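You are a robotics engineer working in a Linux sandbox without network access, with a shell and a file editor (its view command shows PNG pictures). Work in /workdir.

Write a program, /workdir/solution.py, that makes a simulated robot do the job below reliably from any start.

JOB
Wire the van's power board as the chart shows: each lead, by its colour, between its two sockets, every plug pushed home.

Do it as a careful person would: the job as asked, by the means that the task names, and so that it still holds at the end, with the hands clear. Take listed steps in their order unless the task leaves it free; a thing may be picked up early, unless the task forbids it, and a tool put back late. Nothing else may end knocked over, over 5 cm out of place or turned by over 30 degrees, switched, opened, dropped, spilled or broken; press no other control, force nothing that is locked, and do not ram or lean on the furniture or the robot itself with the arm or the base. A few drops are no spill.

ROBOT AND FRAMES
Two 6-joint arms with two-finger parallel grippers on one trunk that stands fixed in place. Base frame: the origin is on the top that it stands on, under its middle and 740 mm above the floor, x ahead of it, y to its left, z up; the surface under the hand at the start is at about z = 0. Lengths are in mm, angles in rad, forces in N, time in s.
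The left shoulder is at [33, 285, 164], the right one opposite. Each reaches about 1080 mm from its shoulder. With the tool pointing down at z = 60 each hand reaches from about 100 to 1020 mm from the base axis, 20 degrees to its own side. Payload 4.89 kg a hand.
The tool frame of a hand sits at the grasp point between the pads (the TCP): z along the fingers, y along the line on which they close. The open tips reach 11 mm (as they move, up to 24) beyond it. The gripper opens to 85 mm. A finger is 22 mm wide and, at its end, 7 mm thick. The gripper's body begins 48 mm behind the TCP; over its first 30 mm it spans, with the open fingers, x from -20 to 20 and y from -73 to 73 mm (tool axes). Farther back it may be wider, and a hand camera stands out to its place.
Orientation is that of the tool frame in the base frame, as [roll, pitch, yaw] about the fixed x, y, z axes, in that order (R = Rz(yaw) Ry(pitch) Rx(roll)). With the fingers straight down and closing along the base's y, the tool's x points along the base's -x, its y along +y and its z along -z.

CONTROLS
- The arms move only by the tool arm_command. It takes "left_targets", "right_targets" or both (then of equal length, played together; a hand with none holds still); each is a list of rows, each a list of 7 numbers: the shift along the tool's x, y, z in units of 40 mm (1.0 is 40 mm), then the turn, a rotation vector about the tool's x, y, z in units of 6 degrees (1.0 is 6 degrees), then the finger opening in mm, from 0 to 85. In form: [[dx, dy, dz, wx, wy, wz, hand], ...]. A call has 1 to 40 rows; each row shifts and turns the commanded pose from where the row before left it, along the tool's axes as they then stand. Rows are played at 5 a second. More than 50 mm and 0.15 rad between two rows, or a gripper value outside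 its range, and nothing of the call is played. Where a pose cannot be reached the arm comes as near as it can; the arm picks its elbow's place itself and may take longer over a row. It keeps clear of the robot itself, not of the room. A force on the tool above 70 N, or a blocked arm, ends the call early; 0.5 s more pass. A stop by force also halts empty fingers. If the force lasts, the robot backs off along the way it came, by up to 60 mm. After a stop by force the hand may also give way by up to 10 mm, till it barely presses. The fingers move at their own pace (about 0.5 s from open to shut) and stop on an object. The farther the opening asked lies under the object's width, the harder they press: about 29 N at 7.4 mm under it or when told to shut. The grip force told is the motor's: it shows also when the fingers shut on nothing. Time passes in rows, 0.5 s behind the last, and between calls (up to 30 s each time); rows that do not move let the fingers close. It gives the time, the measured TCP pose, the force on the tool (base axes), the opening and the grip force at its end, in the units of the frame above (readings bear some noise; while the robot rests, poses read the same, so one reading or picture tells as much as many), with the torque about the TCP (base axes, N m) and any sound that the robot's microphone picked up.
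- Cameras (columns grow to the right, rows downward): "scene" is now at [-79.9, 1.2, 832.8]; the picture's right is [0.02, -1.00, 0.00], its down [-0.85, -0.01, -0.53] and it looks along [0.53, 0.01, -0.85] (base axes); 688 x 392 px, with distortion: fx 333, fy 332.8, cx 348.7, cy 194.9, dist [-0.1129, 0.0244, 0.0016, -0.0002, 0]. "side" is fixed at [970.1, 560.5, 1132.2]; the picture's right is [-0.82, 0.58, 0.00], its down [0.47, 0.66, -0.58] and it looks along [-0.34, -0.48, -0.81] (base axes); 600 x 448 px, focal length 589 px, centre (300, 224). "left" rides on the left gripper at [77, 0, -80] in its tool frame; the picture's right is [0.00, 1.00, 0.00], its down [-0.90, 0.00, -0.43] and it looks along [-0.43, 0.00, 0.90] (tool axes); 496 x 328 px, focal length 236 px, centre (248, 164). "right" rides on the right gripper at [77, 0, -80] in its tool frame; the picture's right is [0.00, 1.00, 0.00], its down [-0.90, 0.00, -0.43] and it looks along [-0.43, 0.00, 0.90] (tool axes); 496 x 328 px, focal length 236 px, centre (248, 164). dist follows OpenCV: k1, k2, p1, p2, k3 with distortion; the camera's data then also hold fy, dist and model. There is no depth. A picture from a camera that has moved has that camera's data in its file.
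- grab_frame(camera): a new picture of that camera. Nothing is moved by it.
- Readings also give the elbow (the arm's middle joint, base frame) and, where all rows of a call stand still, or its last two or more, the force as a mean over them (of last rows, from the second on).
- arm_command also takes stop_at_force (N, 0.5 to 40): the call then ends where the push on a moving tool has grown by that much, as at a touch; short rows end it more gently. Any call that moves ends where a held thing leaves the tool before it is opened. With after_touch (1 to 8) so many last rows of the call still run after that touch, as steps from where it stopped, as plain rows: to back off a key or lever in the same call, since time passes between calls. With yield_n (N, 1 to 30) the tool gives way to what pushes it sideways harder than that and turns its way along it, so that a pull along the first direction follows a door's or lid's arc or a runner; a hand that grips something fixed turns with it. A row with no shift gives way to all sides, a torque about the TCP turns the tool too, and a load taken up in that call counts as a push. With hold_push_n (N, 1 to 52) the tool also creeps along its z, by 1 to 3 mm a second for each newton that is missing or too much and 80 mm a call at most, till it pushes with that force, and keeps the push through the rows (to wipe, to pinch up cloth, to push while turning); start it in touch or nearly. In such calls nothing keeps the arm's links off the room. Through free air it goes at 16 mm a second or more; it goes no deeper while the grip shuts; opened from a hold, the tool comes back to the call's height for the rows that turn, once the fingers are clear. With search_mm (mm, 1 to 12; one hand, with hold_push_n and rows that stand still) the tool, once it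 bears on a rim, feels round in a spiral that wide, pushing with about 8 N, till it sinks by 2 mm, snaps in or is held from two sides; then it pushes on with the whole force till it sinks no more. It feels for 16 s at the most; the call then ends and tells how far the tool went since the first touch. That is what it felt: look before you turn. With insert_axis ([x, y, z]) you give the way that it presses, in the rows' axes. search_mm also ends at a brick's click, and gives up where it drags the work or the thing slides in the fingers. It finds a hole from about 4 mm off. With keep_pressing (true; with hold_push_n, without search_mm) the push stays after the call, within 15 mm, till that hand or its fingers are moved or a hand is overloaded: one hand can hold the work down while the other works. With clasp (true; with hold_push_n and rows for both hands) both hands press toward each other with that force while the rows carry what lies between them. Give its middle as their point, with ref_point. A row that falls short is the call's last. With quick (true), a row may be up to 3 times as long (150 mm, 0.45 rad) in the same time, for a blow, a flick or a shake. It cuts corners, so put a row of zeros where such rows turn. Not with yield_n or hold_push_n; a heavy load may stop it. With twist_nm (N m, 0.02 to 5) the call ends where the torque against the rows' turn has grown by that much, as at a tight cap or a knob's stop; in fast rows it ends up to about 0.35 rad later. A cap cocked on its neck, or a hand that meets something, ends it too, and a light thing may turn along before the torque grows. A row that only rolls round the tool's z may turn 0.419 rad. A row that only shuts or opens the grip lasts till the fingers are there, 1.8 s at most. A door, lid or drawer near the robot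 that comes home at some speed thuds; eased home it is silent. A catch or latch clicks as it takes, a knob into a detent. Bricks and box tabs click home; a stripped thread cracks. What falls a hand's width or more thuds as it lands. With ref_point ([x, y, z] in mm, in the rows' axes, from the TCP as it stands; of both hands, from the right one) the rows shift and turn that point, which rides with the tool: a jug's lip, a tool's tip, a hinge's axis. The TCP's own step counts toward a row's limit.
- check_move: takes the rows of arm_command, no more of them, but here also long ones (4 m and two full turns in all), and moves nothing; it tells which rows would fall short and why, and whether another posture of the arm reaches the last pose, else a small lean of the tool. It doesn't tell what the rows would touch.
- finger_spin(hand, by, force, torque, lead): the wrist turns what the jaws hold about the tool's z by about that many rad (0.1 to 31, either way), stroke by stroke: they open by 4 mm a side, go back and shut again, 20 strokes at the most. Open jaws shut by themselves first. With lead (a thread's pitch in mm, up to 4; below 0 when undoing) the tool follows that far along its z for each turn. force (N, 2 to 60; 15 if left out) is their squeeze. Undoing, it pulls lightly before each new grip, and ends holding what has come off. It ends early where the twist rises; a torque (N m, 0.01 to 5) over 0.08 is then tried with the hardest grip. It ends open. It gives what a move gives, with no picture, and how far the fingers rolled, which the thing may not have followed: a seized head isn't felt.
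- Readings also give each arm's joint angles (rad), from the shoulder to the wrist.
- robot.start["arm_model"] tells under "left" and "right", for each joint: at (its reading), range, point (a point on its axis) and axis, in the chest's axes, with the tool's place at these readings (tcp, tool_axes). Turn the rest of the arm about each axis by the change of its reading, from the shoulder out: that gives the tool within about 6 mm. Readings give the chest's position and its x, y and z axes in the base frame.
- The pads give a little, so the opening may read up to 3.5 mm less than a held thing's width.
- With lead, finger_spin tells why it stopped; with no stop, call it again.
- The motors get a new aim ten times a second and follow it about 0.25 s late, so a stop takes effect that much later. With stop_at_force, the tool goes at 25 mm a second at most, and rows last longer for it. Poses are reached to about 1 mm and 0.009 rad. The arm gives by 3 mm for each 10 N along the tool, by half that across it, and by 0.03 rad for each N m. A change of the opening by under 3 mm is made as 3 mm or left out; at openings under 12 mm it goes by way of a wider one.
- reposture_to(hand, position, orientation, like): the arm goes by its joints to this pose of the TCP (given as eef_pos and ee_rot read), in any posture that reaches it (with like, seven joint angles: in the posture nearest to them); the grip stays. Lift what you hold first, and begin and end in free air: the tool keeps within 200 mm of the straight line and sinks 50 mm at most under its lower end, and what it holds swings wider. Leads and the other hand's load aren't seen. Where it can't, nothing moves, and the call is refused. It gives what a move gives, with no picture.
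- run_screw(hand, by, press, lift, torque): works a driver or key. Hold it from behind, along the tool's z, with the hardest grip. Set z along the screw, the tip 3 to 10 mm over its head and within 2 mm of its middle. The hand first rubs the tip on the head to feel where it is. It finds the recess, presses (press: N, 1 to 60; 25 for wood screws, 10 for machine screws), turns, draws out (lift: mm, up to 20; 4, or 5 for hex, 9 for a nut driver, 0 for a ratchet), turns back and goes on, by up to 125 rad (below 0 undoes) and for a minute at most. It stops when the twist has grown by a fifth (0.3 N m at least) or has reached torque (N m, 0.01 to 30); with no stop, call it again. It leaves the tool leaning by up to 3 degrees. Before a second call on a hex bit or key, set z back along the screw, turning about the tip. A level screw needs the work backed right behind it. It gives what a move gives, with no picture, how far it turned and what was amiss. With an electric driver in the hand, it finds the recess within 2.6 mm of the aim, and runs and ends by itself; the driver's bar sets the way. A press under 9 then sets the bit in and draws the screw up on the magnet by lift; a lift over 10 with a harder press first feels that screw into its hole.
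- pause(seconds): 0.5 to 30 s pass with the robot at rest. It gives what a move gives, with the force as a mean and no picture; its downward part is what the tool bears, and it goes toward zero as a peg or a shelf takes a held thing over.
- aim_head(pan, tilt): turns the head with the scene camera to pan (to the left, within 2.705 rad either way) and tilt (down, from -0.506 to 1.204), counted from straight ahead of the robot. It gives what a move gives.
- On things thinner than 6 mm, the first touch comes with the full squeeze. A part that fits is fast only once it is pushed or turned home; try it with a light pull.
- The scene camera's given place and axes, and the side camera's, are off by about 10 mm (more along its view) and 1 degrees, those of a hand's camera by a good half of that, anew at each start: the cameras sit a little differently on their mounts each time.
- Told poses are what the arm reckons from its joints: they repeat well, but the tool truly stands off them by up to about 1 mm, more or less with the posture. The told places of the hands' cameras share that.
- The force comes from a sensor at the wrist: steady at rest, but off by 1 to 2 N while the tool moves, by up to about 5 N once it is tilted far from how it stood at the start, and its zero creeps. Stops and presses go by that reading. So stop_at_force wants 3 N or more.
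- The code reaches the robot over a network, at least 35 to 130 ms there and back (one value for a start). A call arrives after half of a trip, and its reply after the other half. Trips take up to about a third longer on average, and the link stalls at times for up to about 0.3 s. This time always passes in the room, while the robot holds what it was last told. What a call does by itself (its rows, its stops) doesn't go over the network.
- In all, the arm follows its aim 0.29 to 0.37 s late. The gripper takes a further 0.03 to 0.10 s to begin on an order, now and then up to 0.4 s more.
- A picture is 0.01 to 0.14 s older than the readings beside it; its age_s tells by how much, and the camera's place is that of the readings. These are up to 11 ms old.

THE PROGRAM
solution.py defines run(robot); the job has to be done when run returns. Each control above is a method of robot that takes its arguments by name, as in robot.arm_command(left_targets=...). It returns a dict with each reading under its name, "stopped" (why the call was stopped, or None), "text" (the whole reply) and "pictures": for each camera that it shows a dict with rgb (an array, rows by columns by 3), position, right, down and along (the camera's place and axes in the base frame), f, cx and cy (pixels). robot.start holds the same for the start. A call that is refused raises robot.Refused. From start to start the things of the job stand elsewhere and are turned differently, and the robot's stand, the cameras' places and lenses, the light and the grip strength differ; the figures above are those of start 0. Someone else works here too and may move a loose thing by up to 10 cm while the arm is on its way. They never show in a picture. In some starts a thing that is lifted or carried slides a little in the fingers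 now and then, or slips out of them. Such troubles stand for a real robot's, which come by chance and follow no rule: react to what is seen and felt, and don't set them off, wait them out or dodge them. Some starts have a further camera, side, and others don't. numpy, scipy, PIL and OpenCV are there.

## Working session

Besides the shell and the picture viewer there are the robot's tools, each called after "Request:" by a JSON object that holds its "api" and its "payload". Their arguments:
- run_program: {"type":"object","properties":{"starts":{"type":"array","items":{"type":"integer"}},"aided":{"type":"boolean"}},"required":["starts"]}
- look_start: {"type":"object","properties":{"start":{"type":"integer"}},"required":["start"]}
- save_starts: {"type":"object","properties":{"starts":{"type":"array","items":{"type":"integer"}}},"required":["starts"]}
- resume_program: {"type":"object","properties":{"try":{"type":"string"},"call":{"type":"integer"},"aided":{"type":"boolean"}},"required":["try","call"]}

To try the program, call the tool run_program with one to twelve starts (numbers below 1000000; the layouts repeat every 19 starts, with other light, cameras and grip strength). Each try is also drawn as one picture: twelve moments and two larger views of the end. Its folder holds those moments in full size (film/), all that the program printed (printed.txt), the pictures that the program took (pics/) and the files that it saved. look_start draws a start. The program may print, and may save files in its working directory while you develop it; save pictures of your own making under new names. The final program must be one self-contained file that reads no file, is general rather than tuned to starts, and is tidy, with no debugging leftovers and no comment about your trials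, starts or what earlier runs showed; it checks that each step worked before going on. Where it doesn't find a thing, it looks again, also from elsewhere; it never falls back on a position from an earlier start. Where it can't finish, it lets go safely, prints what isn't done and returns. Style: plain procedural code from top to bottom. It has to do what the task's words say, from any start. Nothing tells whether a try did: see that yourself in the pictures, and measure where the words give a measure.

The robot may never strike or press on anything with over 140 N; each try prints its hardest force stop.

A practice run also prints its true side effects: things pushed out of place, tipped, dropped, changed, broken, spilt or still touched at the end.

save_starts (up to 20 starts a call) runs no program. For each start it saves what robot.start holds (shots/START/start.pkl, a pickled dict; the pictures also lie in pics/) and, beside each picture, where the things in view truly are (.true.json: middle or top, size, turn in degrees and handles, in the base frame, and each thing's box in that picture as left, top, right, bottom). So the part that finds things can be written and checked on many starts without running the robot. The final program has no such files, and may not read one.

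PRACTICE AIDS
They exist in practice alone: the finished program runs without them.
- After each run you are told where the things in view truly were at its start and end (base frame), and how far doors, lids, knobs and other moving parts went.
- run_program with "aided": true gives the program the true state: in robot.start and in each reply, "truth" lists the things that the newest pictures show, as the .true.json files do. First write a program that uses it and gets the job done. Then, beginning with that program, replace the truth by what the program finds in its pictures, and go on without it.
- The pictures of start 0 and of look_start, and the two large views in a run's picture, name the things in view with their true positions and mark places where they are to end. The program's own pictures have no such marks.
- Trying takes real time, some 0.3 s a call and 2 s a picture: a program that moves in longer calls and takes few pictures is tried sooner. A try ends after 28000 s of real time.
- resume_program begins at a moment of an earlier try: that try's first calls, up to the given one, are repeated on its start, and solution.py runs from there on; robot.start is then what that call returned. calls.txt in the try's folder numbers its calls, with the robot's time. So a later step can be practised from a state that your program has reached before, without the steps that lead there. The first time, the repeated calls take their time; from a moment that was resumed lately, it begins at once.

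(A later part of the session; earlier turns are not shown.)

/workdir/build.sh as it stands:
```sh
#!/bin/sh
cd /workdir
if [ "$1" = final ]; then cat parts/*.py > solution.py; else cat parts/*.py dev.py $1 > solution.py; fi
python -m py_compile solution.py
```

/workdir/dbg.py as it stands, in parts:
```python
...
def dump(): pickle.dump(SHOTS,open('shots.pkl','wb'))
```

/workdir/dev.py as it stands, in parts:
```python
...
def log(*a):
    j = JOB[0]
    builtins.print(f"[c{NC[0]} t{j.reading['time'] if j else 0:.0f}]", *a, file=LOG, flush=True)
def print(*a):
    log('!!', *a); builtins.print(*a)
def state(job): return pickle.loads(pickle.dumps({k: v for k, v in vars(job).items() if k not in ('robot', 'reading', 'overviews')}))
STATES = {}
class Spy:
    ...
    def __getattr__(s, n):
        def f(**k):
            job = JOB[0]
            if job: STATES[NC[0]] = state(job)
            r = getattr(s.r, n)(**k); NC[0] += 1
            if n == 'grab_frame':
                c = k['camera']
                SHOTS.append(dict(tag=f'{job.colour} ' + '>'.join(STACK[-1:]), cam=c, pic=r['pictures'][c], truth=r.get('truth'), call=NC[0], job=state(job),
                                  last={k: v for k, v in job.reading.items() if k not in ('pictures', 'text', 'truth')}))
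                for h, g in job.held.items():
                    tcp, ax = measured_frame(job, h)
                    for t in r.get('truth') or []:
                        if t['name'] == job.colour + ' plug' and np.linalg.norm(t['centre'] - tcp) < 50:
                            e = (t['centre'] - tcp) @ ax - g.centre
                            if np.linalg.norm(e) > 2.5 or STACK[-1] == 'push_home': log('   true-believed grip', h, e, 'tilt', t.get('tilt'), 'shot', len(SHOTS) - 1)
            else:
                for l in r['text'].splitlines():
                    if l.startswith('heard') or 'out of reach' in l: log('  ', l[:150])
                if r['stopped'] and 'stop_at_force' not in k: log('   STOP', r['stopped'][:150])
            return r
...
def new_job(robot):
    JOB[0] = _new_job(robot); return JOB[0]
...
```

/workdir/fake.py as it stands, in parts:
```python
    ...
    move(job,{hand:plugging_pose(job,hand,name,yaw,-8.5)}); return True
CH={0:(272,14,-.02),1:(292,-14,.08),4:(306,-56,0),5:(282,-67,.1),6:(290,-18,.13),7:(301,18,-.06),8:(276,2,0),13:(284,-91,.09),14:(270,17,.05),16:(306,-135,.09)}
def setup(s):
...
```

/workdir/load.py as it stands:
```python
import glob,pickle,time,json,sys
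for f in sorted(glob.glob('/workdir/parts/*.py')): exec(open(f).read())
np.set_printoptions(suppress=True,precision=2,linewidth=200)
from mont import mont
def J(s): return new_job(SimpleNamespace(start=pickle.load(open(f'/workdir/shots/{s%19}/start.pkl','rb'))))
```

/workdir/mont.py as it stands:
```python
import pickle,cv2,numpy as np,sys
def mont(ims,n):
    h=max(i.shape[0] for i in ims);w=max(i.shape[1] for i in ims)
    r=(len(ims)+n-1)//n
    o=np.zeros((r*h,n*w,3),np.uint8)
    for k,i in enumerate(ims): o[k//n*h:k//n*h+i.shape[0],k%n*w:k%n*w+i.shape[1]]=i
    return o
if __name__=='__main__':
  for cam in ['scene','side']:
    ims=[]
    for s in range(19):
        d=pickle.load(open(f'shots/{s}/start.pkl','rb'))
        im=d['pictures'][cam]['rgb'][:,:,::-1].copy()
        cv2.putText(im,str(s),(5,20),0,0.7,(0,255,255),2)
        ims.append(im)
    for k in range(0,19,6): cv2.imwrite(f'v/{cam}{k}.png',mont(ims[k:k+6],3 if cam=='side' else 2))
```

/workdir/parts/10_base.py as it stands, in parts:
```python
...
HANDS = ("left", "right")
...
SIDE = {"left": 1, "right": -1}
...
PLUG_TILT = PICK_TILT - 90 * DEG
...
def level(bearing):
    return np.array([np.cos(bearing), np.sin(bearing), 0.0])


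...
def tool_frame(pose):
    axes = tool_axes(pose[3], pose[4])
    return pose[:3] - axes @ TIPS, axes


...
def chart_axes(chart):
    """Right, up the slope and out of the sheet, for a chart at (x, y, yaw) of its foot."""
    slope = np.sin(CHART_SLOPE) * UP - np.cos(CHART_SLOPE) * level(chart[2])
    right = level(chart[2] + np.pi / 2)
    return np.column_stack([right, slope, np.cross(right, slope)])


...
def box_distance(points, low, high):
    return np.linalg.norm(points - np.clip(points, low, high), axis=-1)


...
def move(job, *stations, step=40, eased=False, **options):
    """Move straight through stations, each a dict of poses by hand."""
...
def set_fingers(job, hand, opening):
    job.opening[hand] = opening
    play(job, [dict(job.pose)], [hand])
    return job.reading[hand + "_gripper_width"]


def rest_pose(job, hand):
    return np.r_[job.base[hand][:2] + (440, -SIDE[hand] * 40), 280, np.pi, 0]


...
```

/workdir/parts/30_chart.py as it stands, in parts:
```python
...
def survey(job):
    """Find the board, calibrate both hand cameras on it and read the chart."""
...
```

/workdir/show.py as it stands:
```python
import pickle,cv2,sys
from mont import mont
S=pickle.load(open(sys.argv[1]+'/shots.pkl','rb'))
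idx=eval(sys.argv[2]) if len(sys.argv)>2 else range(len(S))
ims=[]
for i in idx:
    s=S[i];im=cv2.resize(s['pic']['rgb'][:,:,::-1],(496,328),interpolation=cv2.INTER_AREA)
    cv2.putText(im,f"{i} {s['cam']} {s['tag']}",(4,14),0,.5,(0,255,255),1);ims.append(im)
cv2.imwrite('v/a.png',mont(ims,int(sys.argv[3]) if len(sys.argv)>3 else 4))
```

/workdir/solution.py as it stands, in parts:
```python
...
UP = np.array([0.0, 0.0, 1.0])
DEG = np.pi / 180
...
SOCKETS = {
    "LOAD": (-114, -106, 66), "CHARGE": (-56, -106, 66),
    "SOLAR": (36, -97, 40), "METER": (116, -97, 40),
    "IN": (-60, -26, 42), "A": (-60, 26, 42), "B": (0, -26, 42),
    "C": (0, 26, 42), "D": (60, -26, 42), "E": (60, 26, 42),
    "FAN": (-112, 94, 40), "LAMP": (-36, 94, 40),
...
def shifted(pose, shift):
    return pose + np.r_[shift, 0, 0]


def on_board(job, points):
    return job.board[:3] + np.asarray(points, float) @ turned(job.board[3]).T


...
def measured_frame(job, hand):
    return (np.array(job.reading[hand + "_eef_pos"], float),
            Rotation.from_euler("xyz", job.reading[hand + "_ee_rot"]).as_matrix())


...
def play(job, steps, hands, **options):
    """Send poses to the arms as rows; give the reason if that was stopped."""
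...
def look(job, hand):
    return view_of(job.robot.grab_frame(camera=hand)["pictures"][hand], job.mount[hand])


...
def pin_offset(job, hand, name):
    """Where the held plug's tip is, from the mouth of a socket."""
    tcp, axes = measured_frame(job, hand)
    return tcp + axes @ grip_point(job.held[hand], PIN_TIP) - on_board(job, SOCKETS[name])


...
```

```bash
cd /workdir && cat > lg.py <<'E'
import sys,re
L=open(sys.argv[1]+'/log.txt').read().splitlines()
a,b=(int(sys.argv[2]),int(sys.argv[3])) if len(sys.argv)>2 else (0,9999)
out=[];cur=None
for l in L:
    m=re.match(r'\[c(\d+) t(\d+)\] (.*)',l)
    if not m or not a<=int(m[1])<=b: continue
    t=m[3].strip()
    if t.startswith('push'):
        v=[float(x) for x in re.findall(r'-?\d+\.?\d*',t)]
        if cur is None: cur=len(out); out.append('    push')
        out[cur]+=f' {-v[2]:.1f}/{v[5]:.0f}'; last=v
    elif t.startswith('heard') and cur is not None: out[cur]+=' '+t[7:]
    else:
        if cur is not None: out[cur]+=f' lat {last[0]},{last[1]} Flat {last[3]},{last[4]}'
        cur=None
        if 'measure_grip' in t or 'STOP stopped in row 5' in t: continue
        out.append(f'c{m[1]} '+re.sub(r'\s+',' ',t)[:140])
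print('\n'.join(out))
E
python lg.py runs/007_start7 89 290; echo; python lg.py runs/007_start8 30 95
```

```text
    push 9.2/20 lat -0.6,-0.6 Flat -1.3,7.3
c95 pick_up white shot 24
c102 grasp white left shot 26
c104 width 14.0 32.8 at [649.6 228.7 10.2] [-63.1 60. ]
c105 take_free_plug white shot 26
c114 grasp white right shot 29
c116 width 13.2 32.4 at [511.7 199.2 161.7] [270. -30.]
c117 plug_in white right B shot 29
c123 true-believed grip left [-0.7 0.3 -0.9] tilt 1 shot 31
c123 true-believed grip right [-0.5 1.8 0.7] tilt 3 shot 31
c124 touch [-0.1 -0.1 1. ] F [ 1.1 -0.5 1. ] w 13.2
c125 search [-0.1 -2.4 -5.4] F [ 1. -2.8 11.4] w 12.7
    push 5.4/14 5.4/16 5.5/18 5.6/20 7.5/18 8.0/17 snap 9.4/17 9.4/21 lat 0.6,-1.8 Flat -1.9,-4.4
c136 plug_in white left FAN shot 32
c142 true-believed grip left [-0.5 0.5 -0.4] tilt 1 shot 34
c143 touch [-0.3 -0.2 -2.8] F [ 0. 0. -0.8] w 13.6
    push 2.8/0 2.8/3 2.9/5 3.7/8 4.2/9 4.4/10 5.7/11 7.2/12 7.2/12 snap 8.5/12 8.9/14 8.9/16 8.8/19 lat -0.5,-2.0 Flat -4.8,5.6
c162 pick_up red shot 36
c169 grasp red left shot 38
c171 width 14.0 32.2 at [514.3 215.4 10.2] [-77.5 60. ]
c172 take_free_plug red shot 38
c181 grasp red right shot 41
c183 width 14.0 32.6 at [492.7 197.7 152.5] [270. -30.]
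c184 plug_in red left IN shot 41
c190 true-believed grip left [-0.6 0. -0.7] tilt 4 shot 43
c190 true-believed grip right [ 0.4 1. -0.5] tilt 2 shot 43
c191 touch [ 0. -0.3 -0.4] F [ 0.2 -0.8 0.8] w 14.0
c192 heard: snap
c192 search [ 0.3 -1.6 -9.6] F [ 0.5 -0.2 0.3] w 14.0
    push 9.8/0 9.8/5 9.8/7 9.8/9 10.0/11 10.0/11 10.0/13 10.1/15 10.0/18 10.0/20 lat 1.1,-2.9 Flat -3.8,9.0
c205 plug_in red right LOAD shot 44
c211 true-believed grip right [0.3 0.9 0.1] tilt 2 shot 46
c212 touch [0.3 0.6 1.5] F [0.4 0.2 1.3] w 14.0
c213 heard: snap
c213 search [ 1.7 -1. -7.7] F [ 0.9 -0.2 0.6] w 14.0
    push 7.7/3 7.7/6 7.7/9 7.7/13 7.8/15 7.7/18 lat 1.9,-1.0 Flat -6.2,-5.5
c225 pick_up purple shot 48
c232 grasp purple left shot 50
c234 width 13.6 32.6 at [420.9 179.1 10.2] [-94.8 60. ]
c235 take_free_plug purple shot 50
c244 grasp purple right shot 53
c246 width 13.2 32.8 at [489.8 196.5 160.2] [270. -30.]
c247 plug_in purple left E shot 53
c254 touch [ 0.3 -0.7 -1.6] F [0. 0.6 0. ] w 13.6
c255 search [ 0.6 -2.9 -6.6] F [ 3.7 13.7 5.7] w 12.7
    push 6.6/8 6.7/10 6.7/12 6.9/14 6.9/17 7.0/18 7.0/21 7.1/23 7.1/25 7.4/26 7.5/26 7.6/28 7.9/30 8.1/32 lat 3.1,-7.5 Flat -0.4,14.1
c270 !! purple lead: the plug did not go home in E
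c270 plug_in purple left E shot 56
c276 touch [-0.8 0.4 -2.5] F [-0.4 0.1 1.2] w 13.2
    push 2.5/2 2.5/5 2.5/6 2.6/9 2.7/11 2.8/13 2.9/15 2.8/16 2.8/16 3.2/18 3.3/20 3.9/22 4.0/22 4.0/25

c34 grasp orange right shot 14
c36 width 13.9 25.1 at [ 572.7 -338.9 10.2] [75.8 60. ]
c37 take_free_plug orange shot 14
c46 grasp orange left shot 17
c48 width 13.9 25.1 at [ 450.5 -348.1 157.7] [450. -30.]
c49 plug_in orange right A shot 17
c55 true-believed grip right [-0.5 0.8 -0.9] tilt 1 shot 19
c55 true-believed grip left [-0.5 -0. -1.2] tilt 2 shot 19
c56 touch [ 0.1 -0.8 -0.9] F [0.2 2.5 1.6] w 13.9
c57 search [ 2.6 1.3 -6.7] F [-13.4 1.3 8.5] w 13.3
    push 6.7/11 6.8/14 6.7/16 6.8/18 7.1/21 7.7/22 7.7/24 7.8/26 8.0/28 11.0/23 11.0/26 11.0/29 11.1/31 11.2/33 lat 4.8,4.9 Flat -17.2,3.2
c72 !! orange lead: the plug did not go home in A
c72 plug_in orange right A shot 20
c73 true-believed grip right [-0.7 0.9 -8. ] tilt 5 shot 20
c74 true-believed grip right [-0.7 0.9 -8. ] tilt 5 shot 21
c77 true-believed grip right [-0.7 0.2 -7.5] tilt 5 shot 22
c77 true-believed grip left [-0.5 -0. -1.2] tilt 2 shot 22
c78 touch [-0.7 -0. -6.3] F [0. 3.4 1.5] w 12.8
    push 6.3/3 6.2/6 6.2/9 6.2/12 6.2/15 6.2/17 6.2/19 6.3/22 6.6/24 6.9/24 7.3/26 7.4/29 8.2/31 8.7/31 lat 2.3,4.6 Flat -1.0,3.8
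c93 !! orange lead: the plug did not go home in A
c93 plug_in orange right A shot 23
c94 true-believed grip right [-2.6 0.4 -9.4] tilt 17 shot 23
c95 true-believed grip right [-2.6 0.4 -9.4] tilt 17 shot 24
```

```bash
cd /workdir && cat > mkres.py <<'E'
# usage: mkres.py RUN CALL expfile  -> solution.py that restores the job and calls exp(job)
import sys,pickle,base64,os
S=pickle.load(open(f'runs/{sys.argv[1]}/states.pkl','rb'));n=int(sys.argv[2])
st=S[n]
open('/tmp/res.py','w').write(f'''
import base64
def _run(robot):
    job=new_job(robot); st=pickle.loads(base64.b64decode({base64.b64encode(pickle.dumps(st))!r}))
    vars(job).update(st); NC[0]={n}
    exp(job)
'''+open(sys.argv[3]).read())
os.system('./build.sh /tmp/res.py')
E
python - <<'E'
p='/workdir/dev.py';s=open(p).read()
# keep, for each finished call, the job as it stands when the next call is about to be built
s=s.replace("            if job: STATES[NC[0]] = state(job)\n            r = getattr(s.r, n)(**k); NC[0] += 1\n",
"""            if job and NC[0] in STATES:
                old = STATES[NC[0]]; STATES[NC[0]] = {**state(job), **{q: old[q] for q in ('pose', 'aim', 'opening')}}
            r = getattr(s.r, n)(**k); NC[0] += 1
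            if job: STATES[NC[0]] = state(job)
""")
open(p,'w').write(s)
E
cat > e1.py <<'E'
def feel(job,hand,shift):
    p={**job.pose,hand:shifted(job.pose[hand],shift)}
    play(job,[p,p,p],[hand])
    return np.array(job.reading[hand+'_ft_force'])
def tr(job,name):
    s=on_board(job,SOCKETS[name])
    return [(np.array(t['centre'])-s,t['tilt']) for t in job.reading.get('truth',[]) if t['name']==job.colour+' plug' and np.linalg.norm(t['centre']-s)<60]
def exp(job):
    hand,name='right','A'
    log(job.chart/[1,1,DEG])
    zero=feel(job,hand,0*UP);log(zero,list(job.reading))
    f=feel(job,hand,-5*UP)-zero
    for i in range(22):
        f=feel(job,hand,np.r_[0.15*f[:2],-.8])-zero
        log(pin_offset(job,hand,name),f,tr(job,name),'cmd',job.aim[hand][0]-measured_frame(job,hand)[0])
        if 'snap' in job.reading['text']: break
    look(job,'left')
    for i in range(14):
        f=feel(job,hand,np.r_[0.15*f[:2],1.5])-zero
        log(pin_offset(job,hand,name),f,tr(job,name))
    look(job,'left')
E
python - <<'E'
import pickle
# old run: states were stored with the next call's aim already in them; call 55 is a picture, so take 54
S=pickle.load(open('/workdir/runs/007_start0/states.pkl','rb'));S[55]=S[54];pickle.dump(S,open('/workdir/runs/007_start0/states.pkl','wb'))
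E
python mkres.py 007_start0 55 e1.py; python show.py runs/007_start7 "[13,14,16,17,18,19,27,29,30,23,35,47]" 3
```

```text
(no output)
```

Request:
{"api": "resume_program", "payload": {"try": "007_start0", "call": 55, "aided": true}}

```text
start 0: the program ran to its end; ended at 127 s after 22 calls; force stops 0; side effects: pw orange lead a is still touched; pw orange lead b is still touched; picture: runs/008_start0/film.png
truly, at the start (base frame, mm): red lead middle [526.0, 311.0, 3.0]; red plug middle [566.0, 210.0, 7.0], turned 9.0 degrees; red plug middle [522.0, 202.0, 7.0], turned -169.0 degrees; yellow lead middle [375.0, 296.0, 3.0]; yellow plug middle [393.0, 188.0, 7.0], turned 178.0 degrees; yellow plug middle [349.0, 190.0, 7.0], turned -3.0 degrees; orange lead middle [605.0, -420.0, 3.0]; orange plug middle [609.0, -311.0, 7.0], turned -170.0 degrees; orange plug middle [566.0, -319.0, 7.0], turned 9.0 degrees; white lead middle [637.0, 325.0, 3.0]; white plug middle [663.0, 219.0, 7.0], turned 1.0 degrees; white plug middle [619.0, 218.0, 7.0], turned -176.0 degrees; green lead middle [355.0, -380.0, 3.0]; green plug middle [342.0, -272.0, 7.0], turned 18.0 degrees; green plug middle [300.0, -286.0, 7.0], turned -160.0 degrees; blue lead middle [454.0, -422.0, 3.0]
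truly, at the end (base frame, mm): red lead middle [526.0, 311.0, 3.0]; red plug middle [566.0, 210.0, 7.0], turned 9.0 degrees; red plug middle [522.0, 202.0, 7.0], turned -169.0 degrees; yellow lead middle [375.0, 296.0, 3.0]; yellow plug middle [393.0, 188.0, 7.0], turned 178.0 degrees; yellow plug middle [349.0, 190.0, 7.0], turned -3.0 degrees; orange lead middle [399.0, -1.0, 204.0]; orange plug middle [429.0, -23.0, 58.0], turned -121.0 degrees; orange plug middle [323.0, 32.0, 224.0], turned 101.0 degrees; white lead middle [637.0, 325.0, 3.0]; white plug middle [663.0, 219.0, 7.0], turned 1.0 degrees; white plug middle [619.0, 218.0, 7.0], turned -176.0 degrees; green lead middle [355.0, -380.0, 3.0]; green plug middle [342.0, -272.0, 7.0], turned 18.0 degrees; green plug middle [300.0, -286.0, 7.0], turned -160.0 degrees; blue lead middle [454.0, -422.0, 3.0]
e) > 2.5 or STACK[-1] == 'push_home': log('   true-believed grip', h, e, 'tilt', t.get('tilt'), 'shot', len(SHOTS) - 1)
                                  ~~~~~^^^^
IndexError: list index out of range
```

View /workdir/v/a.png

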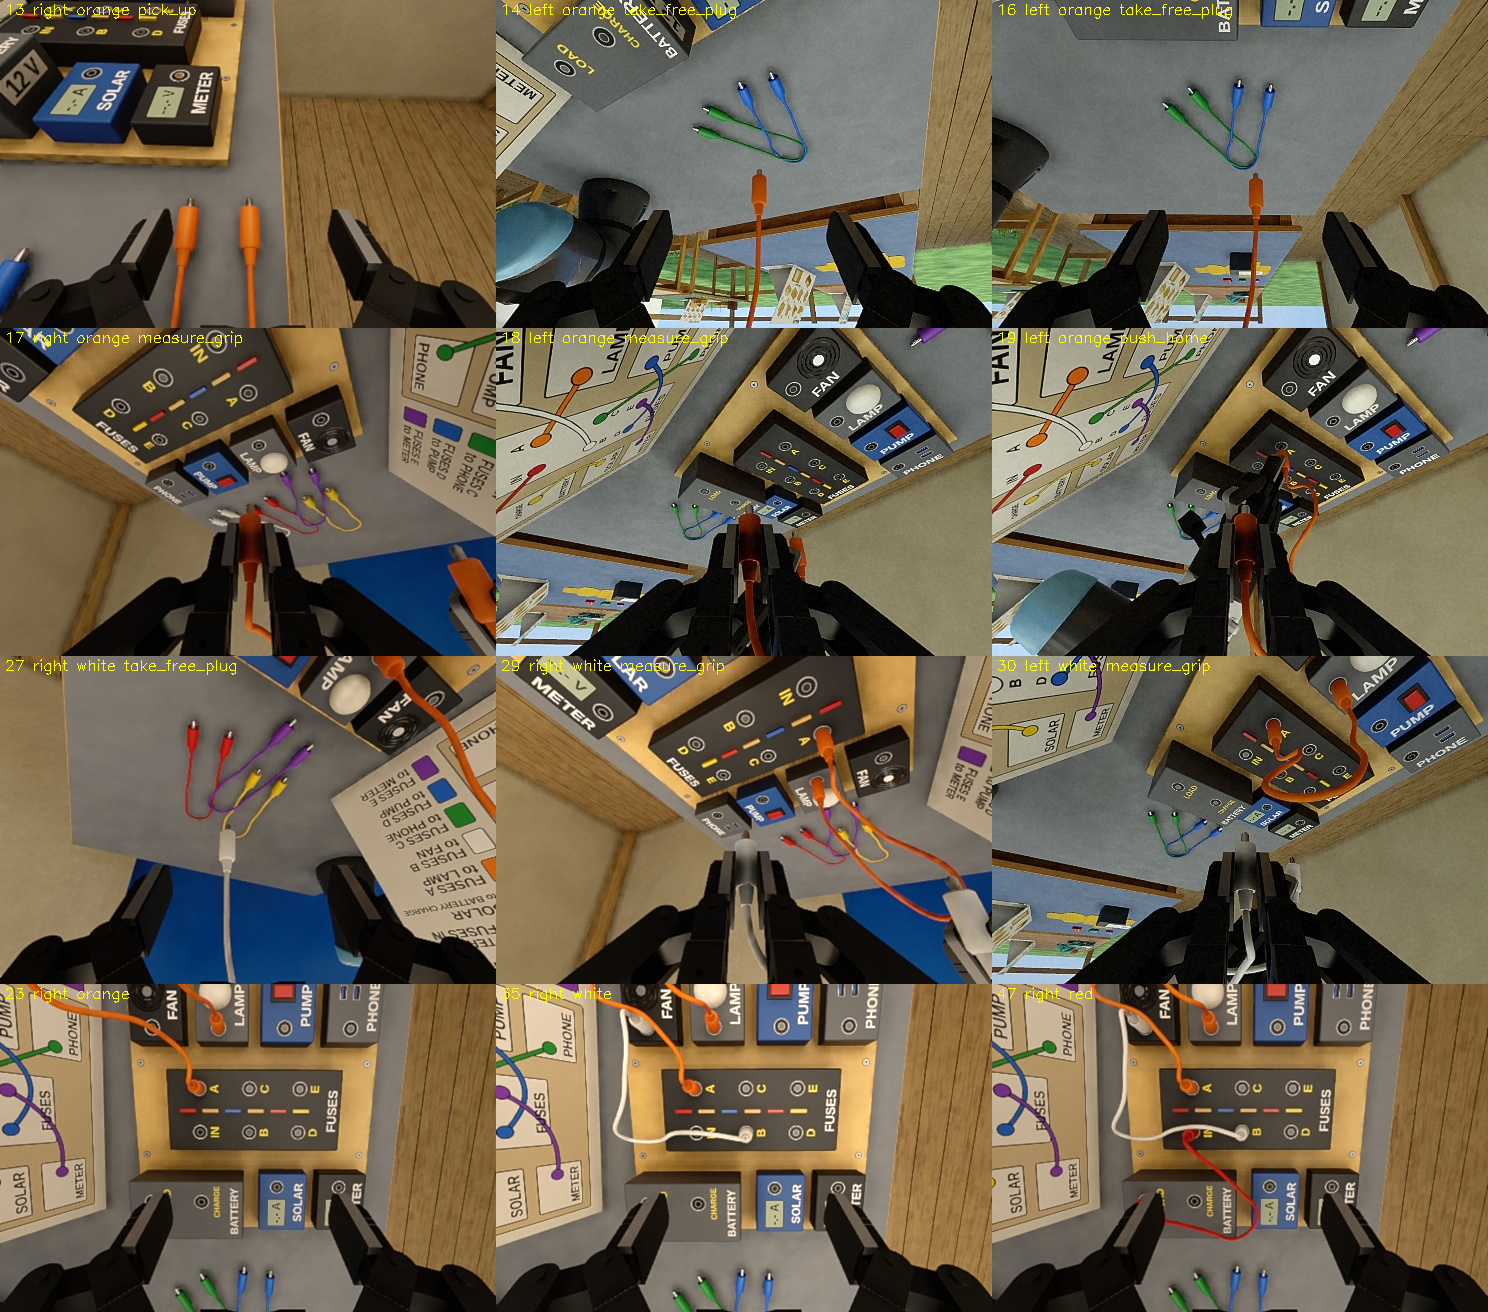

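```bash
cd /workdir && head -24 runs/008_start0/log.txt | cut -c1-170 | sed 's/array//g'; sed -i "s/or STACK\[-1\] == 'push_home'/or STACK[-1:] == ['push_home']/" dev.py
```

```text
[c55 t100] [274.   19.1  -1.7]
[c56 t101] [-0.8 -0.4  0.5] ['stopped', 'text', 'time', 'left_eef_pos', 'left_ee_rot', 'left_ft_force', 'left_mean force', 'left_wrist_torque', 'left_gripper_width', 'lef
[c58 t104] [-0.4 -0.2 -0.8] [0.8 1.  2.4] [(([ 0.6, -0.9, 22.2]), 1)] cmd [-0.4  0.  -1.8]
[c59 t105] [-0.2 -0.3 -1.2] [0.8 1.  2.9] [(([ 0.6, -0.9, 22.2]), 1)] cmd [-0.4  0.4 -2.2]
[c60 t106] [-0.1 -0.2 -1.9] [0.8 1.2 4.2] [(([ 0.6, -0.9, 22.2]), 1)] cmd [-0.4  0.4 -2.3]
[c61 t107] [-0.1 -0.2 -2.3] [ 0.7 -2.   4.7] [(([ 0.6, -0.9, 21.2]), 1)] cmd [-0.3  0.4 -2.7]
[c62 t109] [-0.2 -0.4 -2.9] [0.9 0.  7. ] [(([ 0.6, -0.9, 21.2]), 1)] cmd [-0.1  0.5 -2.8]
[c63 t110] [-0.2 -0.4 -2.9] [0.9 0.2 6.7] [(([ 0.6, -0.9, 21.2]), 1)] cmd [ 0.1  0.5 -3.6]
[c64 t111] [-0.1 -0.4 -3.1] [-0.4 -1.7  8.1] [(([ 0.6, -0.9, 20.2]), 1)] cmd [ 0.2  0.6 -4.2]
[c65 t112] [-0.1 -0.2 -3.6] [-1.9  0.6  9.2] [(([ 0.6, -0.9, 20.2]), 1)] cmd [ 0.   0.3 -4.5]
[c66 t114] [-0.2 -0.2 -3.7] [-0.4 -0.2 10. ] [(([ 0.6, -0.9, 20.2]), 1)] cmd [-0.1  0.5 -5.2]
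[c67 t115] [-0.2 -0.2 -4. ] [-0.5  0.  11.5] [(([ 0.6, -0.9, 19.2]), 1)] cmd [-0.1  0.5 -5.6]
[c68 t116] [-0.1 -0.1 -4. ] [-0.7 -0.1 12.4] [(([ 0.6, -0.9, 19.2]), 1)] cmd [-0.2  0.5 -6.4]
[c69 t118] [ 0.3  0.2 -4.5] [-0.4  0.5 14.2] [(([ 0.6, -0.9, 19.2]), 1)] cmd [-0.7  0.2 -6.7]
[c70 t119] [ 0.5  0.2 -5. ] [-0.7 -0.1 16.2] [(([ 0.6, -0.9, 19.2]), 0)] cmd [-1.   0.3 -7. ]
[c71 t120] [ 0.7  0.4 -5. ] [ 1.2  0.2 17.5] [(([ 0.6, -0.9, 19.2]), 0)] cmd [-1.1  0.  -7.7]
[c72 t122] [ 0.9  0.7 -5.4] [-0.6  0.1 19.2] [(([ 0.6, -0.9, 18.2]), 0)] cmd [-1.2 -0.1 -8.1]
[c73 t123] [ 1.   0.6 -5.5] [ 0.6  0.1 19.9] [(([ 0.6, -0.9, 18.2]), 0)] cmd [-1.2 -0.  -8.8]
[c74 t124] [ 0.6  0.7 -5.9] [ 0.1 -0.4 20.7] [(([ 0.6, -0.9, 18.2]), 0)] cmd [-0.8 -0.  -9.2]
[c75 t125] [ 1.4  1.2 -8.4] [ 0.2  1.2 15.8] [(([ 0.6,  0.1, 16.2]), 2)] cmd [-1.6 -0.6 -7.5]
[c76 t125]    heard: snap
[c76 t127] [ 1.1  1.2 -9.1] [ 1.2 -0.1 15.4] [(([ 0.6,  0.1, 15.2]), 2)] cmd [-1.2 -0.5 -7.6]
[c77 t127] Traceback (most recent call last):
  File "solution.py", line 1002, in run
```

View /workdir/runs/007_start7/film.png

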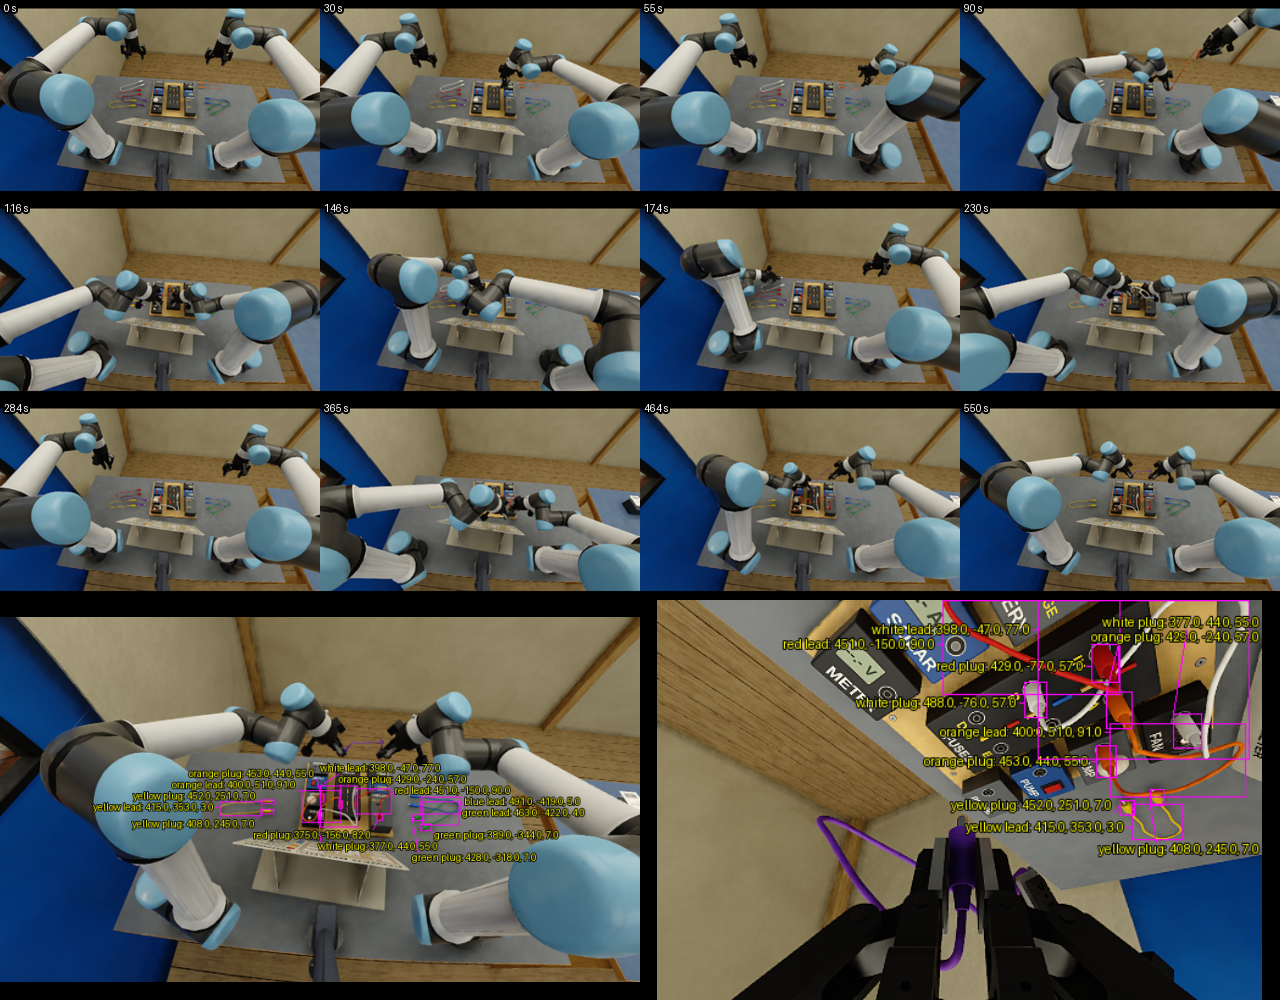

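```bash
cd /workdir && python - <<'E'
s=open('e1.py').read().split('def exp')[0]
open('e0.py','w').write(s)
open('e1.py','w').write(s+'''
def exp(job):
    hand,name='right','A'
    zero=feel(job,hand,0*UP); yaw=job.pose[hand][3]; s=on_board(job,SOCKETS[name])
    f=feel(job,hand,-5*UP)-zero
    while f[2]<12:
        f=feel(job,hand,np.r_[0.15*f[:2],-2])-zero
        log(pin_offset(job,hand,name),f,tr(job,name))
    feel(job,hand,.8*(measured_frame(job,hand)[0]-job.aim[hand][0]))
    del job.held[hand]
    set_fingers(job,hand,24);log('open',tr(job,name))
    move(job,{hand:np.r_[s+37*UP,yaw,0]},step=5);log('up',tr(job,name))
    log(set_fingers(job,hand,9),job.reading[hand+'_gripper_force'],tr(job,name))
    look(job,'left');look(job,hand)
    zero=feel(job,hand,0*UP)
    for i in range(12):
        f=feel(job,hand,-2*UP)-zero
        log(measured_frame(job,hand)[0]-24*UP-s,f,tr(job,name),job.reading[hand+'_gripper_width'])
        if f[2]>40: break
    move(job,{hand:np.r_[s+33*UP,yaw,0]},step=5)
    log(set_fingers(job,hand,0),'sleeve')
    set_fingers(job,hand,24)
    move(job,{hand:np.r_[s+10*UP-4*level(yaw),yaw,PLUG_TILT]},step=5)
    zero=feel(job,hand,0*UP)
    log(set_fingers(job,hand,0));look(job,'left');look(job,hand)
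    f=0*UP
    for i in range(12):
        f=feel(job,hand,np.r_[0.15*f[:2],1.5])-zero
        log(measured_frame(job,hand)[0]-s,f,tr(job,name))
    look(job,'left');look(job,hand)
''')
open('e2.py','w').write('''
def _run(robot):
    job=new_job(robot); survey(job); log(job.chart/[1,1,DEG],job.board)
    h='right'
    for y,tilt in ((-400,0),(-280,0),(-400,40)):
        move(job,{k:rest_pose(job,k) for k in HANDS})
        for x in range(480,900,20):
            p=np.r_[x,y,60,np.pi/2,tilt*DEG]
            st=move(job,{h:p},step=30 if x==480 else 10)
            q=job.reading[h+'_joint angles']; sd=SIDE[h]; pan=-sd*q[0]
            a=job.base[h]+138*level(pan-sd*np.pi/2); pts=a+np.linspace(0,400,200)[:,None]*(np.sin(q[1])*level(pan)+np.cos(q[1])*UP)
            loc=(pts-np.r_[job.chart[:2],0])@chart_axes(job.chart)
            d=box_distance(loc,(-210,0,-4),(210,306,0)); err=np.linalg.norm(measured_frame(job,h)[0]-tool_frame(p)[0])
            if d.min()<62: log(x,y,q[:2],d.min().round(),loc[d.argmin()],err.round(1))
            if st or err>4: break
        move(job,{h:np.r_[480,y,100,np.pi/2,0]})
''')
E
python mkres.py 007_start0 55 e1.py
```

```text
(no output)
```

Request:
{"api": "resume_program", "payload": {"try": "007_start0", "call": 55, "aided": true}}

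```text
start 0: the program ran to its end; ended at 160 s after 48 calls; force stops 0; side effects: pw orange lead a is still touched; pw orange lead b is still touched; picture: runs/009_start0/film.png
truly, at the start (base frame, mm): red lead middle [526.0, 311.0, 3.0]; red plug middle [566.0, 210.0, 7.0], turned 9.0 degrees; red plug middle [522.0, 202.0, 7.0], turned -169.0 degrees; yellow lead middle [375.0, 296.0, 3.0]; yellow plug middle [393.0, 188.0, 7.0], turned 178.0 degrees; yellow plug middle [349.0, 190.0, 7.0], turned -3.0 degrees; orange lead middle [605.0, -420.0, 3.0]; orange plug middle [609.0, -311.0, 7.0], turned -170.0 degrees; orange plug middle [566.0, -319.0, 7.0], turned 9.0 degrees; white lead middle [637.0, 325.0, 3.0]; white plug middle [663.0, 219.0, 7.0], turned 1.0 degrees; white plug middle [619.0, 218.0, 7.0], turned -176.0 degrees; green lead middle [355.0, -380.0, 3.0]; green plug middle [342.0, -272.0, 7.0], turned 18.0 degrees; green plug middle [300.0, -286.0, 7.0], turned -160.0 degrees; blue lead middle [454.0, -422.0, 3.0]
truly, at the end (base frame, mm): red lead middle [526.0, 311.0, 3.0]; red plug middle [566.0, 210.0, 7.0], turned 9.0 degrees; red plug middle [522.0, 202.0, 7.0], turned -169.0 degrees; yellow lead middle [375.0, 296.0, 3.0]; yellow plug middle [393.0, 188.0, 7.0], turned 178.0 degrees; yellow plug middle [349.0, 190.0, 7.0], turned -3.0 degrees; orange lead middle [406.0, 7.0, 215.0]; orange plug middle [429.0, -24.0, 75.0], turned -120.0 degrees; orange plug middle [323.0, 32.0, 224.0], turned 101.0 degrees; white lead middle [637.0, 325.0, 3.0]; white plug middle [663.0, 219.0, 7.0], turned 1.0 degrees; white plug middle [619.0, 218.0, 7.0], turned -176.0 degrees; green lead middle [355.0, -380.0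, 3.0]; green plug middle [342.0, -272.0, 7.0], turned 18.0 degrees; green plug middle [300.0, -286.0, 7.0], turned -160.0 degrees; blue lead middle [454.0, -422.0, 3.0]
```

```bash
cd /workdir && cat runs/009_start0/log.txt | cut -c1-120 | sed 's/array//g;s/  */ /g'; python show.py runs/009_start0 "[0,1,3]" 3
```

```text
[c58 t104] [-0.1 -0.3 -1.6] [ 0.7 -0.1 4.4] [(([ 0.6, -0.9, 22.2]), 1)]
[c59 t105] [-0. -0.3 -2.4] [ 0.5 -0.1 6. ] [(([ 0.6, -0.9, 21.2]), 1)]
[c60 t106] [-0. -0.3 -3.5] [-0.1 0.4 7.9] [(([ 0.6, -0.9, 20.2]), 1)]
[c61 t107] [ 0. -0.3 -3.9] [-0.9 -0.3 11.2] [(([ 0.6, -0.9, 19.2]), 1)]
[c62 t109] [ 0.2 -0.3 -4.9] [-1.1 -0.7 14.4] [(([ 0.6, -0.9, 19.2]), 1)]
[c64 t111] open [(([ 0.6, -0.9, 19.2]), 1)]
[c65 t113] up [(([ 0.6, -0.9, 19.2]), 1)]
[c66 t114] 9.4 0.1 [(([ 0.6, -0.9, 19.2]), 1)]
[c70 t116] [ 0.3 -0.3 35.7] [ 0.1 -0.5 0.5] [(([ 0.6, -0.9, 19.2]), 1)] 9.4
[c71 t118] [ 0.3 -0.3 33.2] [-0.5 -0.1 1.2] [(([ 0.6, -0.9, 19.2]), 1)] 9.4
[c72 t119] [ 0.4 -0.2 32.9] [-0.9 -0.1 3.3] [(([ 0.6, -0.9, 19.2]), 1)] 9.4
[c73 t120] [ 0.5 0.2 32.8] [-1.1 0.2 7.4] [(([ 0.6, -0.9, 19.2]), 0)] 9.8
[c74 t122] [ 1. 0.2 32.4] [-2. 0.8 12.2] [(([ 0.6, -0.9, 19.2]), 1)] 9.8
[c75 t123] [ 1.3 1.1 32.2] [-1.8 1. 15.4] [(([ 0.6, 0.1, 19.2]), 2)] 9.8
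[c76 t124] [ 1.2 0.9 31.6] [-1.9 2. 17.8] [(([ 0.6, 0.1, 18.2]), 2)] 10.1
[c77 t124] heard: snap
[c77 t126] [ 1.2 1.1 28.8] [-2.5 1.5 16.1] [(([ 0.6, 0.1, 15.2]), 2)] 10.1
[c78 t127] [ 1.1 0.7 26.7] [-2.4 1.8 17.6] [(([ 0.6, -0.9, 14.2]), 2)] 11.3
[c79 t129] [ 1.1 0.7 26.7] [-4.6 0.6 22.3] [(([ 0.6, -0.9, 14.2]), 1)] 11.3
[c80 t130] [ 1. 0.7 26.7] [-3.6 -0.3 27.2] [(([ 0.6, -0.9, 14.2]), 1)] 11.3
[c81 t132] [ 1.1 0.9 26.7] [-7. -1. 31.9] [(([ 1.6, 0.1, 14.2]), 2)] 11.3
[c83 t139] 7.0 sleeve
[c87 t144] 14.0
[c90 t146] [-3.1 -6.6 31.6] [ 0.1 -0.2 -3.7] [(([ 0.6, -0.9, 14.2]), 1)]
[c91 t147] [-3.1 -6.5 31.6] [ -0.8 -1. -10.8] [(([ 0.6, -0.9, 14.2]), 1)]
[c92 t148] [-3.1 -6.5 31.6] [ -1.1 1.6 -14.1] [(([ 0.6, -0.9, 14.2]), 1)]
[c93 t150] [-3.4 -6.5 33. ] [ -1. -1.8 -16.6] [(([ 0.6, -0.9, 15.2]), 0)]
[c94 t151] [-3.1 -6.6 34.7] [ -1.8 0.4 -16.5] [(([ 0.6, -0.9, 17.2]), 1)]
[c95 t151] heard: pop
[c95 t152] [-4. -6.6 40.9] [1.6 0.1 0.3] [(([ 0.6, -0.9, 23.2]), 1)]
[c96 t153] [-3.8 -6.7 42. ] [ 0.8 0.1 -0.6] [(([ 0.6, -0.9, 24.2]), 0)]
[c97 t155] [-3.6 -6.6 43.1] [ 0.7 -0.3 -0.3] [(([ 0.6, -0.9, 25.2]), 0)]
[c98 t156] [-3.7 -6.5 44.9] [ 0.8 0. -0.6] [(([ 0.6, -0.9, 27.2]), 0)]
[c99 t157] [-3.7 -6.9 46.6] [-0.2 0. -1.8] [(([ 0.6, -0.9, 29.2]), 0)]
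[c100 t159] [-3.8 -6.8 47.5] [-0.5 0.5 -0.9] [(([ 0.6, -0.9, 30.2]), 0)]
[c101 t160] [-3.8 -6.7 49.5] [-0.6 -0.4 -1.2] [(([ 0.6, -0.9, 32.2]), 0)]
[c103 t160] END real 132
```

```bash
cd /workdir
./build.sh e2.py
```

```text
(no output)
```

Request:
{"api": "run_program", "payload": {"starts": [13], "aided": true}}

```text
start 13: the program ran to its end; ended at 122 s after 78 calls; force stops 0; side effects: none; picture: runs/010_start13/film.png
truly, at the start (base frame, mm): red lead middle [528.0, 228.0, 3.0]; red plug middle [561.0, 125.0, 7.0], turned 6.0 degrees; red plug middle [517.0, 120.0, 7.0], turned -173.0 degrees; yellow lead middle [309.0, 205.0, 3.0]; yellow plug middle [357.0, 108.0, 7.0], turned -165.0 degrees; yellow plug middle [314.0, 97.0, 7.0], turned 14.0 degrees; orange lead middle [559.0, -518.0, 3.0]; orange plug middle [606.0, -421.0, 7.0], turned 165.0 degrees; orange plug middle [564.0, -408.0, 7.0], turned 173.0 degrees; white lead middle [625.0, 187.0, 3.0]; white plug middle [663.0, 85.0, 7.0], turned 8.0 degrees; white plug middle [619.0, 79.0, 7.0], turned -170.0 degrees; green lead middle [438.0, -527.0, 4.0]; green plug middle [430.0, -420.0, 7.0], turned -167.0 degrees; green plug middle [389.0, -428.0, 7.0], turned -165.0 degrees; blue lead middle [492.0, -510.0, 4.0]
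truly, at the end (base frame, mm): red lead middle [528.0, 228.0, 3.0]; red plug middle [561.0, 125.0, 7.0], turned 6.0 degrees; red plug middle [517.0, 120.0, 7.0], turned -173.0 degrees; yellow lead middle [309.0, 205.0, 3.0]; yellow plug middle [357.0, 108.0, 7.0], turned -165.0 degrees; yellow plug middle [314.0, 97.0, 7.0], turned 14.0 degrees; orange lead middle [559.0, -518.0, 3.0]; orange plug middle [606.0, -421.0, 7.0], turned 165.0 degrees; orange plug middle [564.0, -408.0, 7.0], turned 173.0 degrees; white lead middle [625.0, 187.0, 3.0]; white plug middle [663.0, 85.0, 7.0], turned 8.0 degrees; white plug middle [619.0, 79.0, 7.0], turned -170.0 degrees; green lead middle [438.0, -527.0, 4.0]; green plug middle [430.0, -420.0, 7.0], turned -167.0 degrees; green plug middle [389.0, -428.0, 7.0], turned -165.0 degrees; blue lead middle [492.0, -510.0, 4.0]
```

```bash
cd /workdir && cat runs/010_start13/log.txt | cut -c1-140 | sed 's/array//g;s/  */ /g'
```

```text
[c0 t0] survey None shot 0
[c19 t41] [288. -89.3 6.9] [ 489.1 -149.7 -0.1 0. ]
[c21 t49] 480 -400 [-0.276, 0.019] 55.0 [-174.3 334.6 -50.5] 0.5
[c22 t50] 500 -400 [-0.264, 0.068] 52.0 [-175.5 334.5 -46.9] 0.6
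[c23 t51] 520 -400 [-0.251, 0.113] 49.0 [-176.5 334.5 -43.6] 0.9
[c24 t52] 540 -400 [-0.239, 0.157] 46.0 [-177.5 334.1 -40.3] 0.5
[c25 t53] 560 -400 [-0.23, 0.201] 43.0 [-178.7 333.3 -36.6] 0.5
[c26 t54] 580 -400 [-0.22, 0.243] 39.0 [-179.6 332.4 -33.2] 0.7
[c27 t55] 600 -400 [-0.213, 0.284] 36.0 [-180.8 331.2 -29.5] 0.3
[c28 t56] 620 -400 [-0.204, 0.325] 32.0 [-181.7 329.8 -26. ] 0.8
[c29 t57] 640 -400 [-0.197, 0.365] 29.0 [-182.7 328.1 -22.4] 0.5
[c30 t58] 660 -400 [-0.192, 0.405] 25.0 [-183.9 326. -18.7] 1.1
[c31 t59] 680 -400 [-0.185, 0.445] 21.0 [-184.6 322.7 -16.8] 0.4
[c32 t60] 700 -400 [-0.18, 0.483] 17.0 [-185.6 320.4 -13.3] 0.9
[c33 t61] 720 -400 [-0.173, 0.525] 13.0 [-186.5 317.6 -9.9] 1.0
[c34 t62] 740 -400 [-0.168, 0.565] 9.0 [-187.2 313.7 -8.2] 1.9
[c35 t62] STOP stopped in row 2 (right hand): the arm was blocked (upper arm on something outside); the commanded pose is now the measure
[c35 t64] 760 -400 [-0.161, 0.599] 5.0 [-187.5 310.4 -7.1] 5.4
[c44 t78] 600 -280 [0.007, 0.319] 58.0 [-168.1 349. -43.6] 1.1
[c45 t80] 620 -280 [0.009, 0.358] 54.0 [-168.6 348.1 -37.7] 0.9
[c46 t80] 640 -280 [0.007, 0.398] 49.0 [-169.4 345.2 -32.7] 1.8
[c47 t82] 660 -280 [0.007, 0.438] 43.0 [-169.9 341. -29.7] 1.6
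[c48 t83] 680 -280 [0.007, 0.476] 39.0 [-170.5 338.1 -25.3] 1.5
[c49 t84] 700 -280 [0.007, 0.517] 33.0 [-171.1 334.6 -20.8] 1.3
[c50 t85] 720 -280 [0.007, 0.557] 28.0 [-171.8 330.9 -16.5] 1.4
[c51 t86] 740 -280 [0.007, 0.597] 22.0 [-172.3 326.1 -14.1] 1.3
[c52 t87] 760 -280 [0.007, 0.637] 17.0 [-172.9 322. -10. ] 0.6
[c53 t88] 780 -280 [0.007, 0.677] 12.0 [-173.4 317. -8. ] 1.6
[c54 t88] STOP stopped in row 2 (right hand): the arm was blocked (upper arm on something outside); the commanded pose is now the measure
[c54 t89] 800 -280 [0.01, 0.702] 9.0 [-173.4 314. -7.1] 9.7
[c57 t98] 480 -400 [-0.651, 0.141] 4.0 [-211.7 308.1 -6.6] 0.9
[c58 t99] 500 -400 [-0.623, 0.183] 3.0 [-211.6 307.2 -6.5] 1.3
[c59 t100] 520 -400 [-0.597, 0.225] 3.0 [-211.9 307.6 -5. ] 1.2
[c60 t101] 540 -400 [-0.576, 0.264] 2.0 [-212.1 306.2 -4.5] 1.1
[c61 t102] 560 -400 [-0.553, 0.302] 2.0 [-212. 304.9 -4.3] 1.2
[c62 t103] 580 -400 [-0.532, 0.342] 2.0 [-212. 303.1 -3.9] 1.8
[c63 t104] 600 -400 [-0.513, 0.38] 2.0 [-211.7 300. -5. ] 1.7
[c64 t105] 620 -400 [-0.496, 0.417] 2.0 [-211.8 298.1 -4.6] 0.8
[c65 t106] 640 -400 [-0.482, 0.454] 2.0 [-212.1 296. -4.1] 1.3
[c66 t107] 660 -400 [-0.464, 0.494] 2.0 [-212. 293.8 -3.8] 1.7
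[c67 t108] 680 -400 [-0.452, 0.532] 2.0 [-211.9 290.2 -4.9] 1.3
[c68 t110] 700 -400 [-0.436, 0.571] 2.0 [-211.7 287.8 -4.7] 0.8
[c69 t110] 720 -400 [-0.426, 0.609] 2.0 [-212.2 285.1 -4.2] 0.6
[c70 t112] 740 -400 [-0.412, 0.651] 2.0 [-212.2 282.2 -4. ] 1.5
[c71 t113] 760 -400 [-0.401, 0.691] 2.0 [-211.8 278.4 -5.5] 1.2
[c72 t114] 780 -400 [-0.391, 0.733] 2.0 [-212.1 275.2 -5.3] 1.3
[c73 t115] 800 -400 [-0.38, 0.777] 3.0 [-212.2 271.9 -5.3] 1.5
[c74 t116] 820 -400 [-0.37, 0.822] 3.0 [-212.4 268.3 -5.3] 1.2
[c75 t117] 840 -400 [-0.361, 0.867] 3.0 [-212.6 264.6 -5.4] 1.2
[c76 t118] 860 -400 [-0.353, 0.922] 3.0 [-213. 259.9 -5.5] 1.2
[c77 t119] 880 -400 [-0.344, 0.974] 4.0 [-213.2 255.4 -6. ] 1.4
[c78 t122] END real 127
```

```bash
cd /workdir && sed -i 's/0:(272,14,-.02)/0:(274,19,-.03)/;s/13:(284,-91,.09)/13:(287,-90,.11)/' fake.py && cat > t.py <<'E'
exec(open('fake.py').read().split("if __name")[0])
for s,h,qs in ((0,'left',([0.527, 0.873],[0.403, 0.848],[0.398, 0.874],[.4,.766])),(13,'right',([-0.161, 0.599],[0.01, 0.702],[-.168,.565],[.007,.677],[-.651,.141],[-.482,.454],[-.344,.974]))):
  job=setup(s)
  for q in qs:
    sd=SIDE[h];pan=-sd*q[0];inw=level(pan-sd*np.pi/2)
    a=job.base[h]+138*inw; e=job.base[h]+7*inw+425*(np.sin(q[1])*level(pan)+np.cos(q[1])*UP)
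    loc=(np.linspace(a,e,100)-np.r_[job.chart[:2],0])@chart_axes(job.chart)
    d=box_distance(loc,(-210,0,-4),(210,306,0));print(s,q,d.min().round(),d.argmin())
E
python t.py
```

```text
0 [0.527, 0.873] 48.0 39
0 [0.403, 0.848] 58.0 34
0 [0.398, 0.874] 57.0 34
0 [0.4, 0.766] 62.0 34
13 [-0.161, 0.599] 19.0 28
13 [0.01, 0.702] 12.0 32
13 [-0.168, 0.565] 21.0 28
13 [0.007, 0.677] 14.0 31
13 [-0.651, 0.141] 31.0 21
13 [-0.482, 0.454] 30.0 21
13 [-0.344, 0.974] 31.0 20
```

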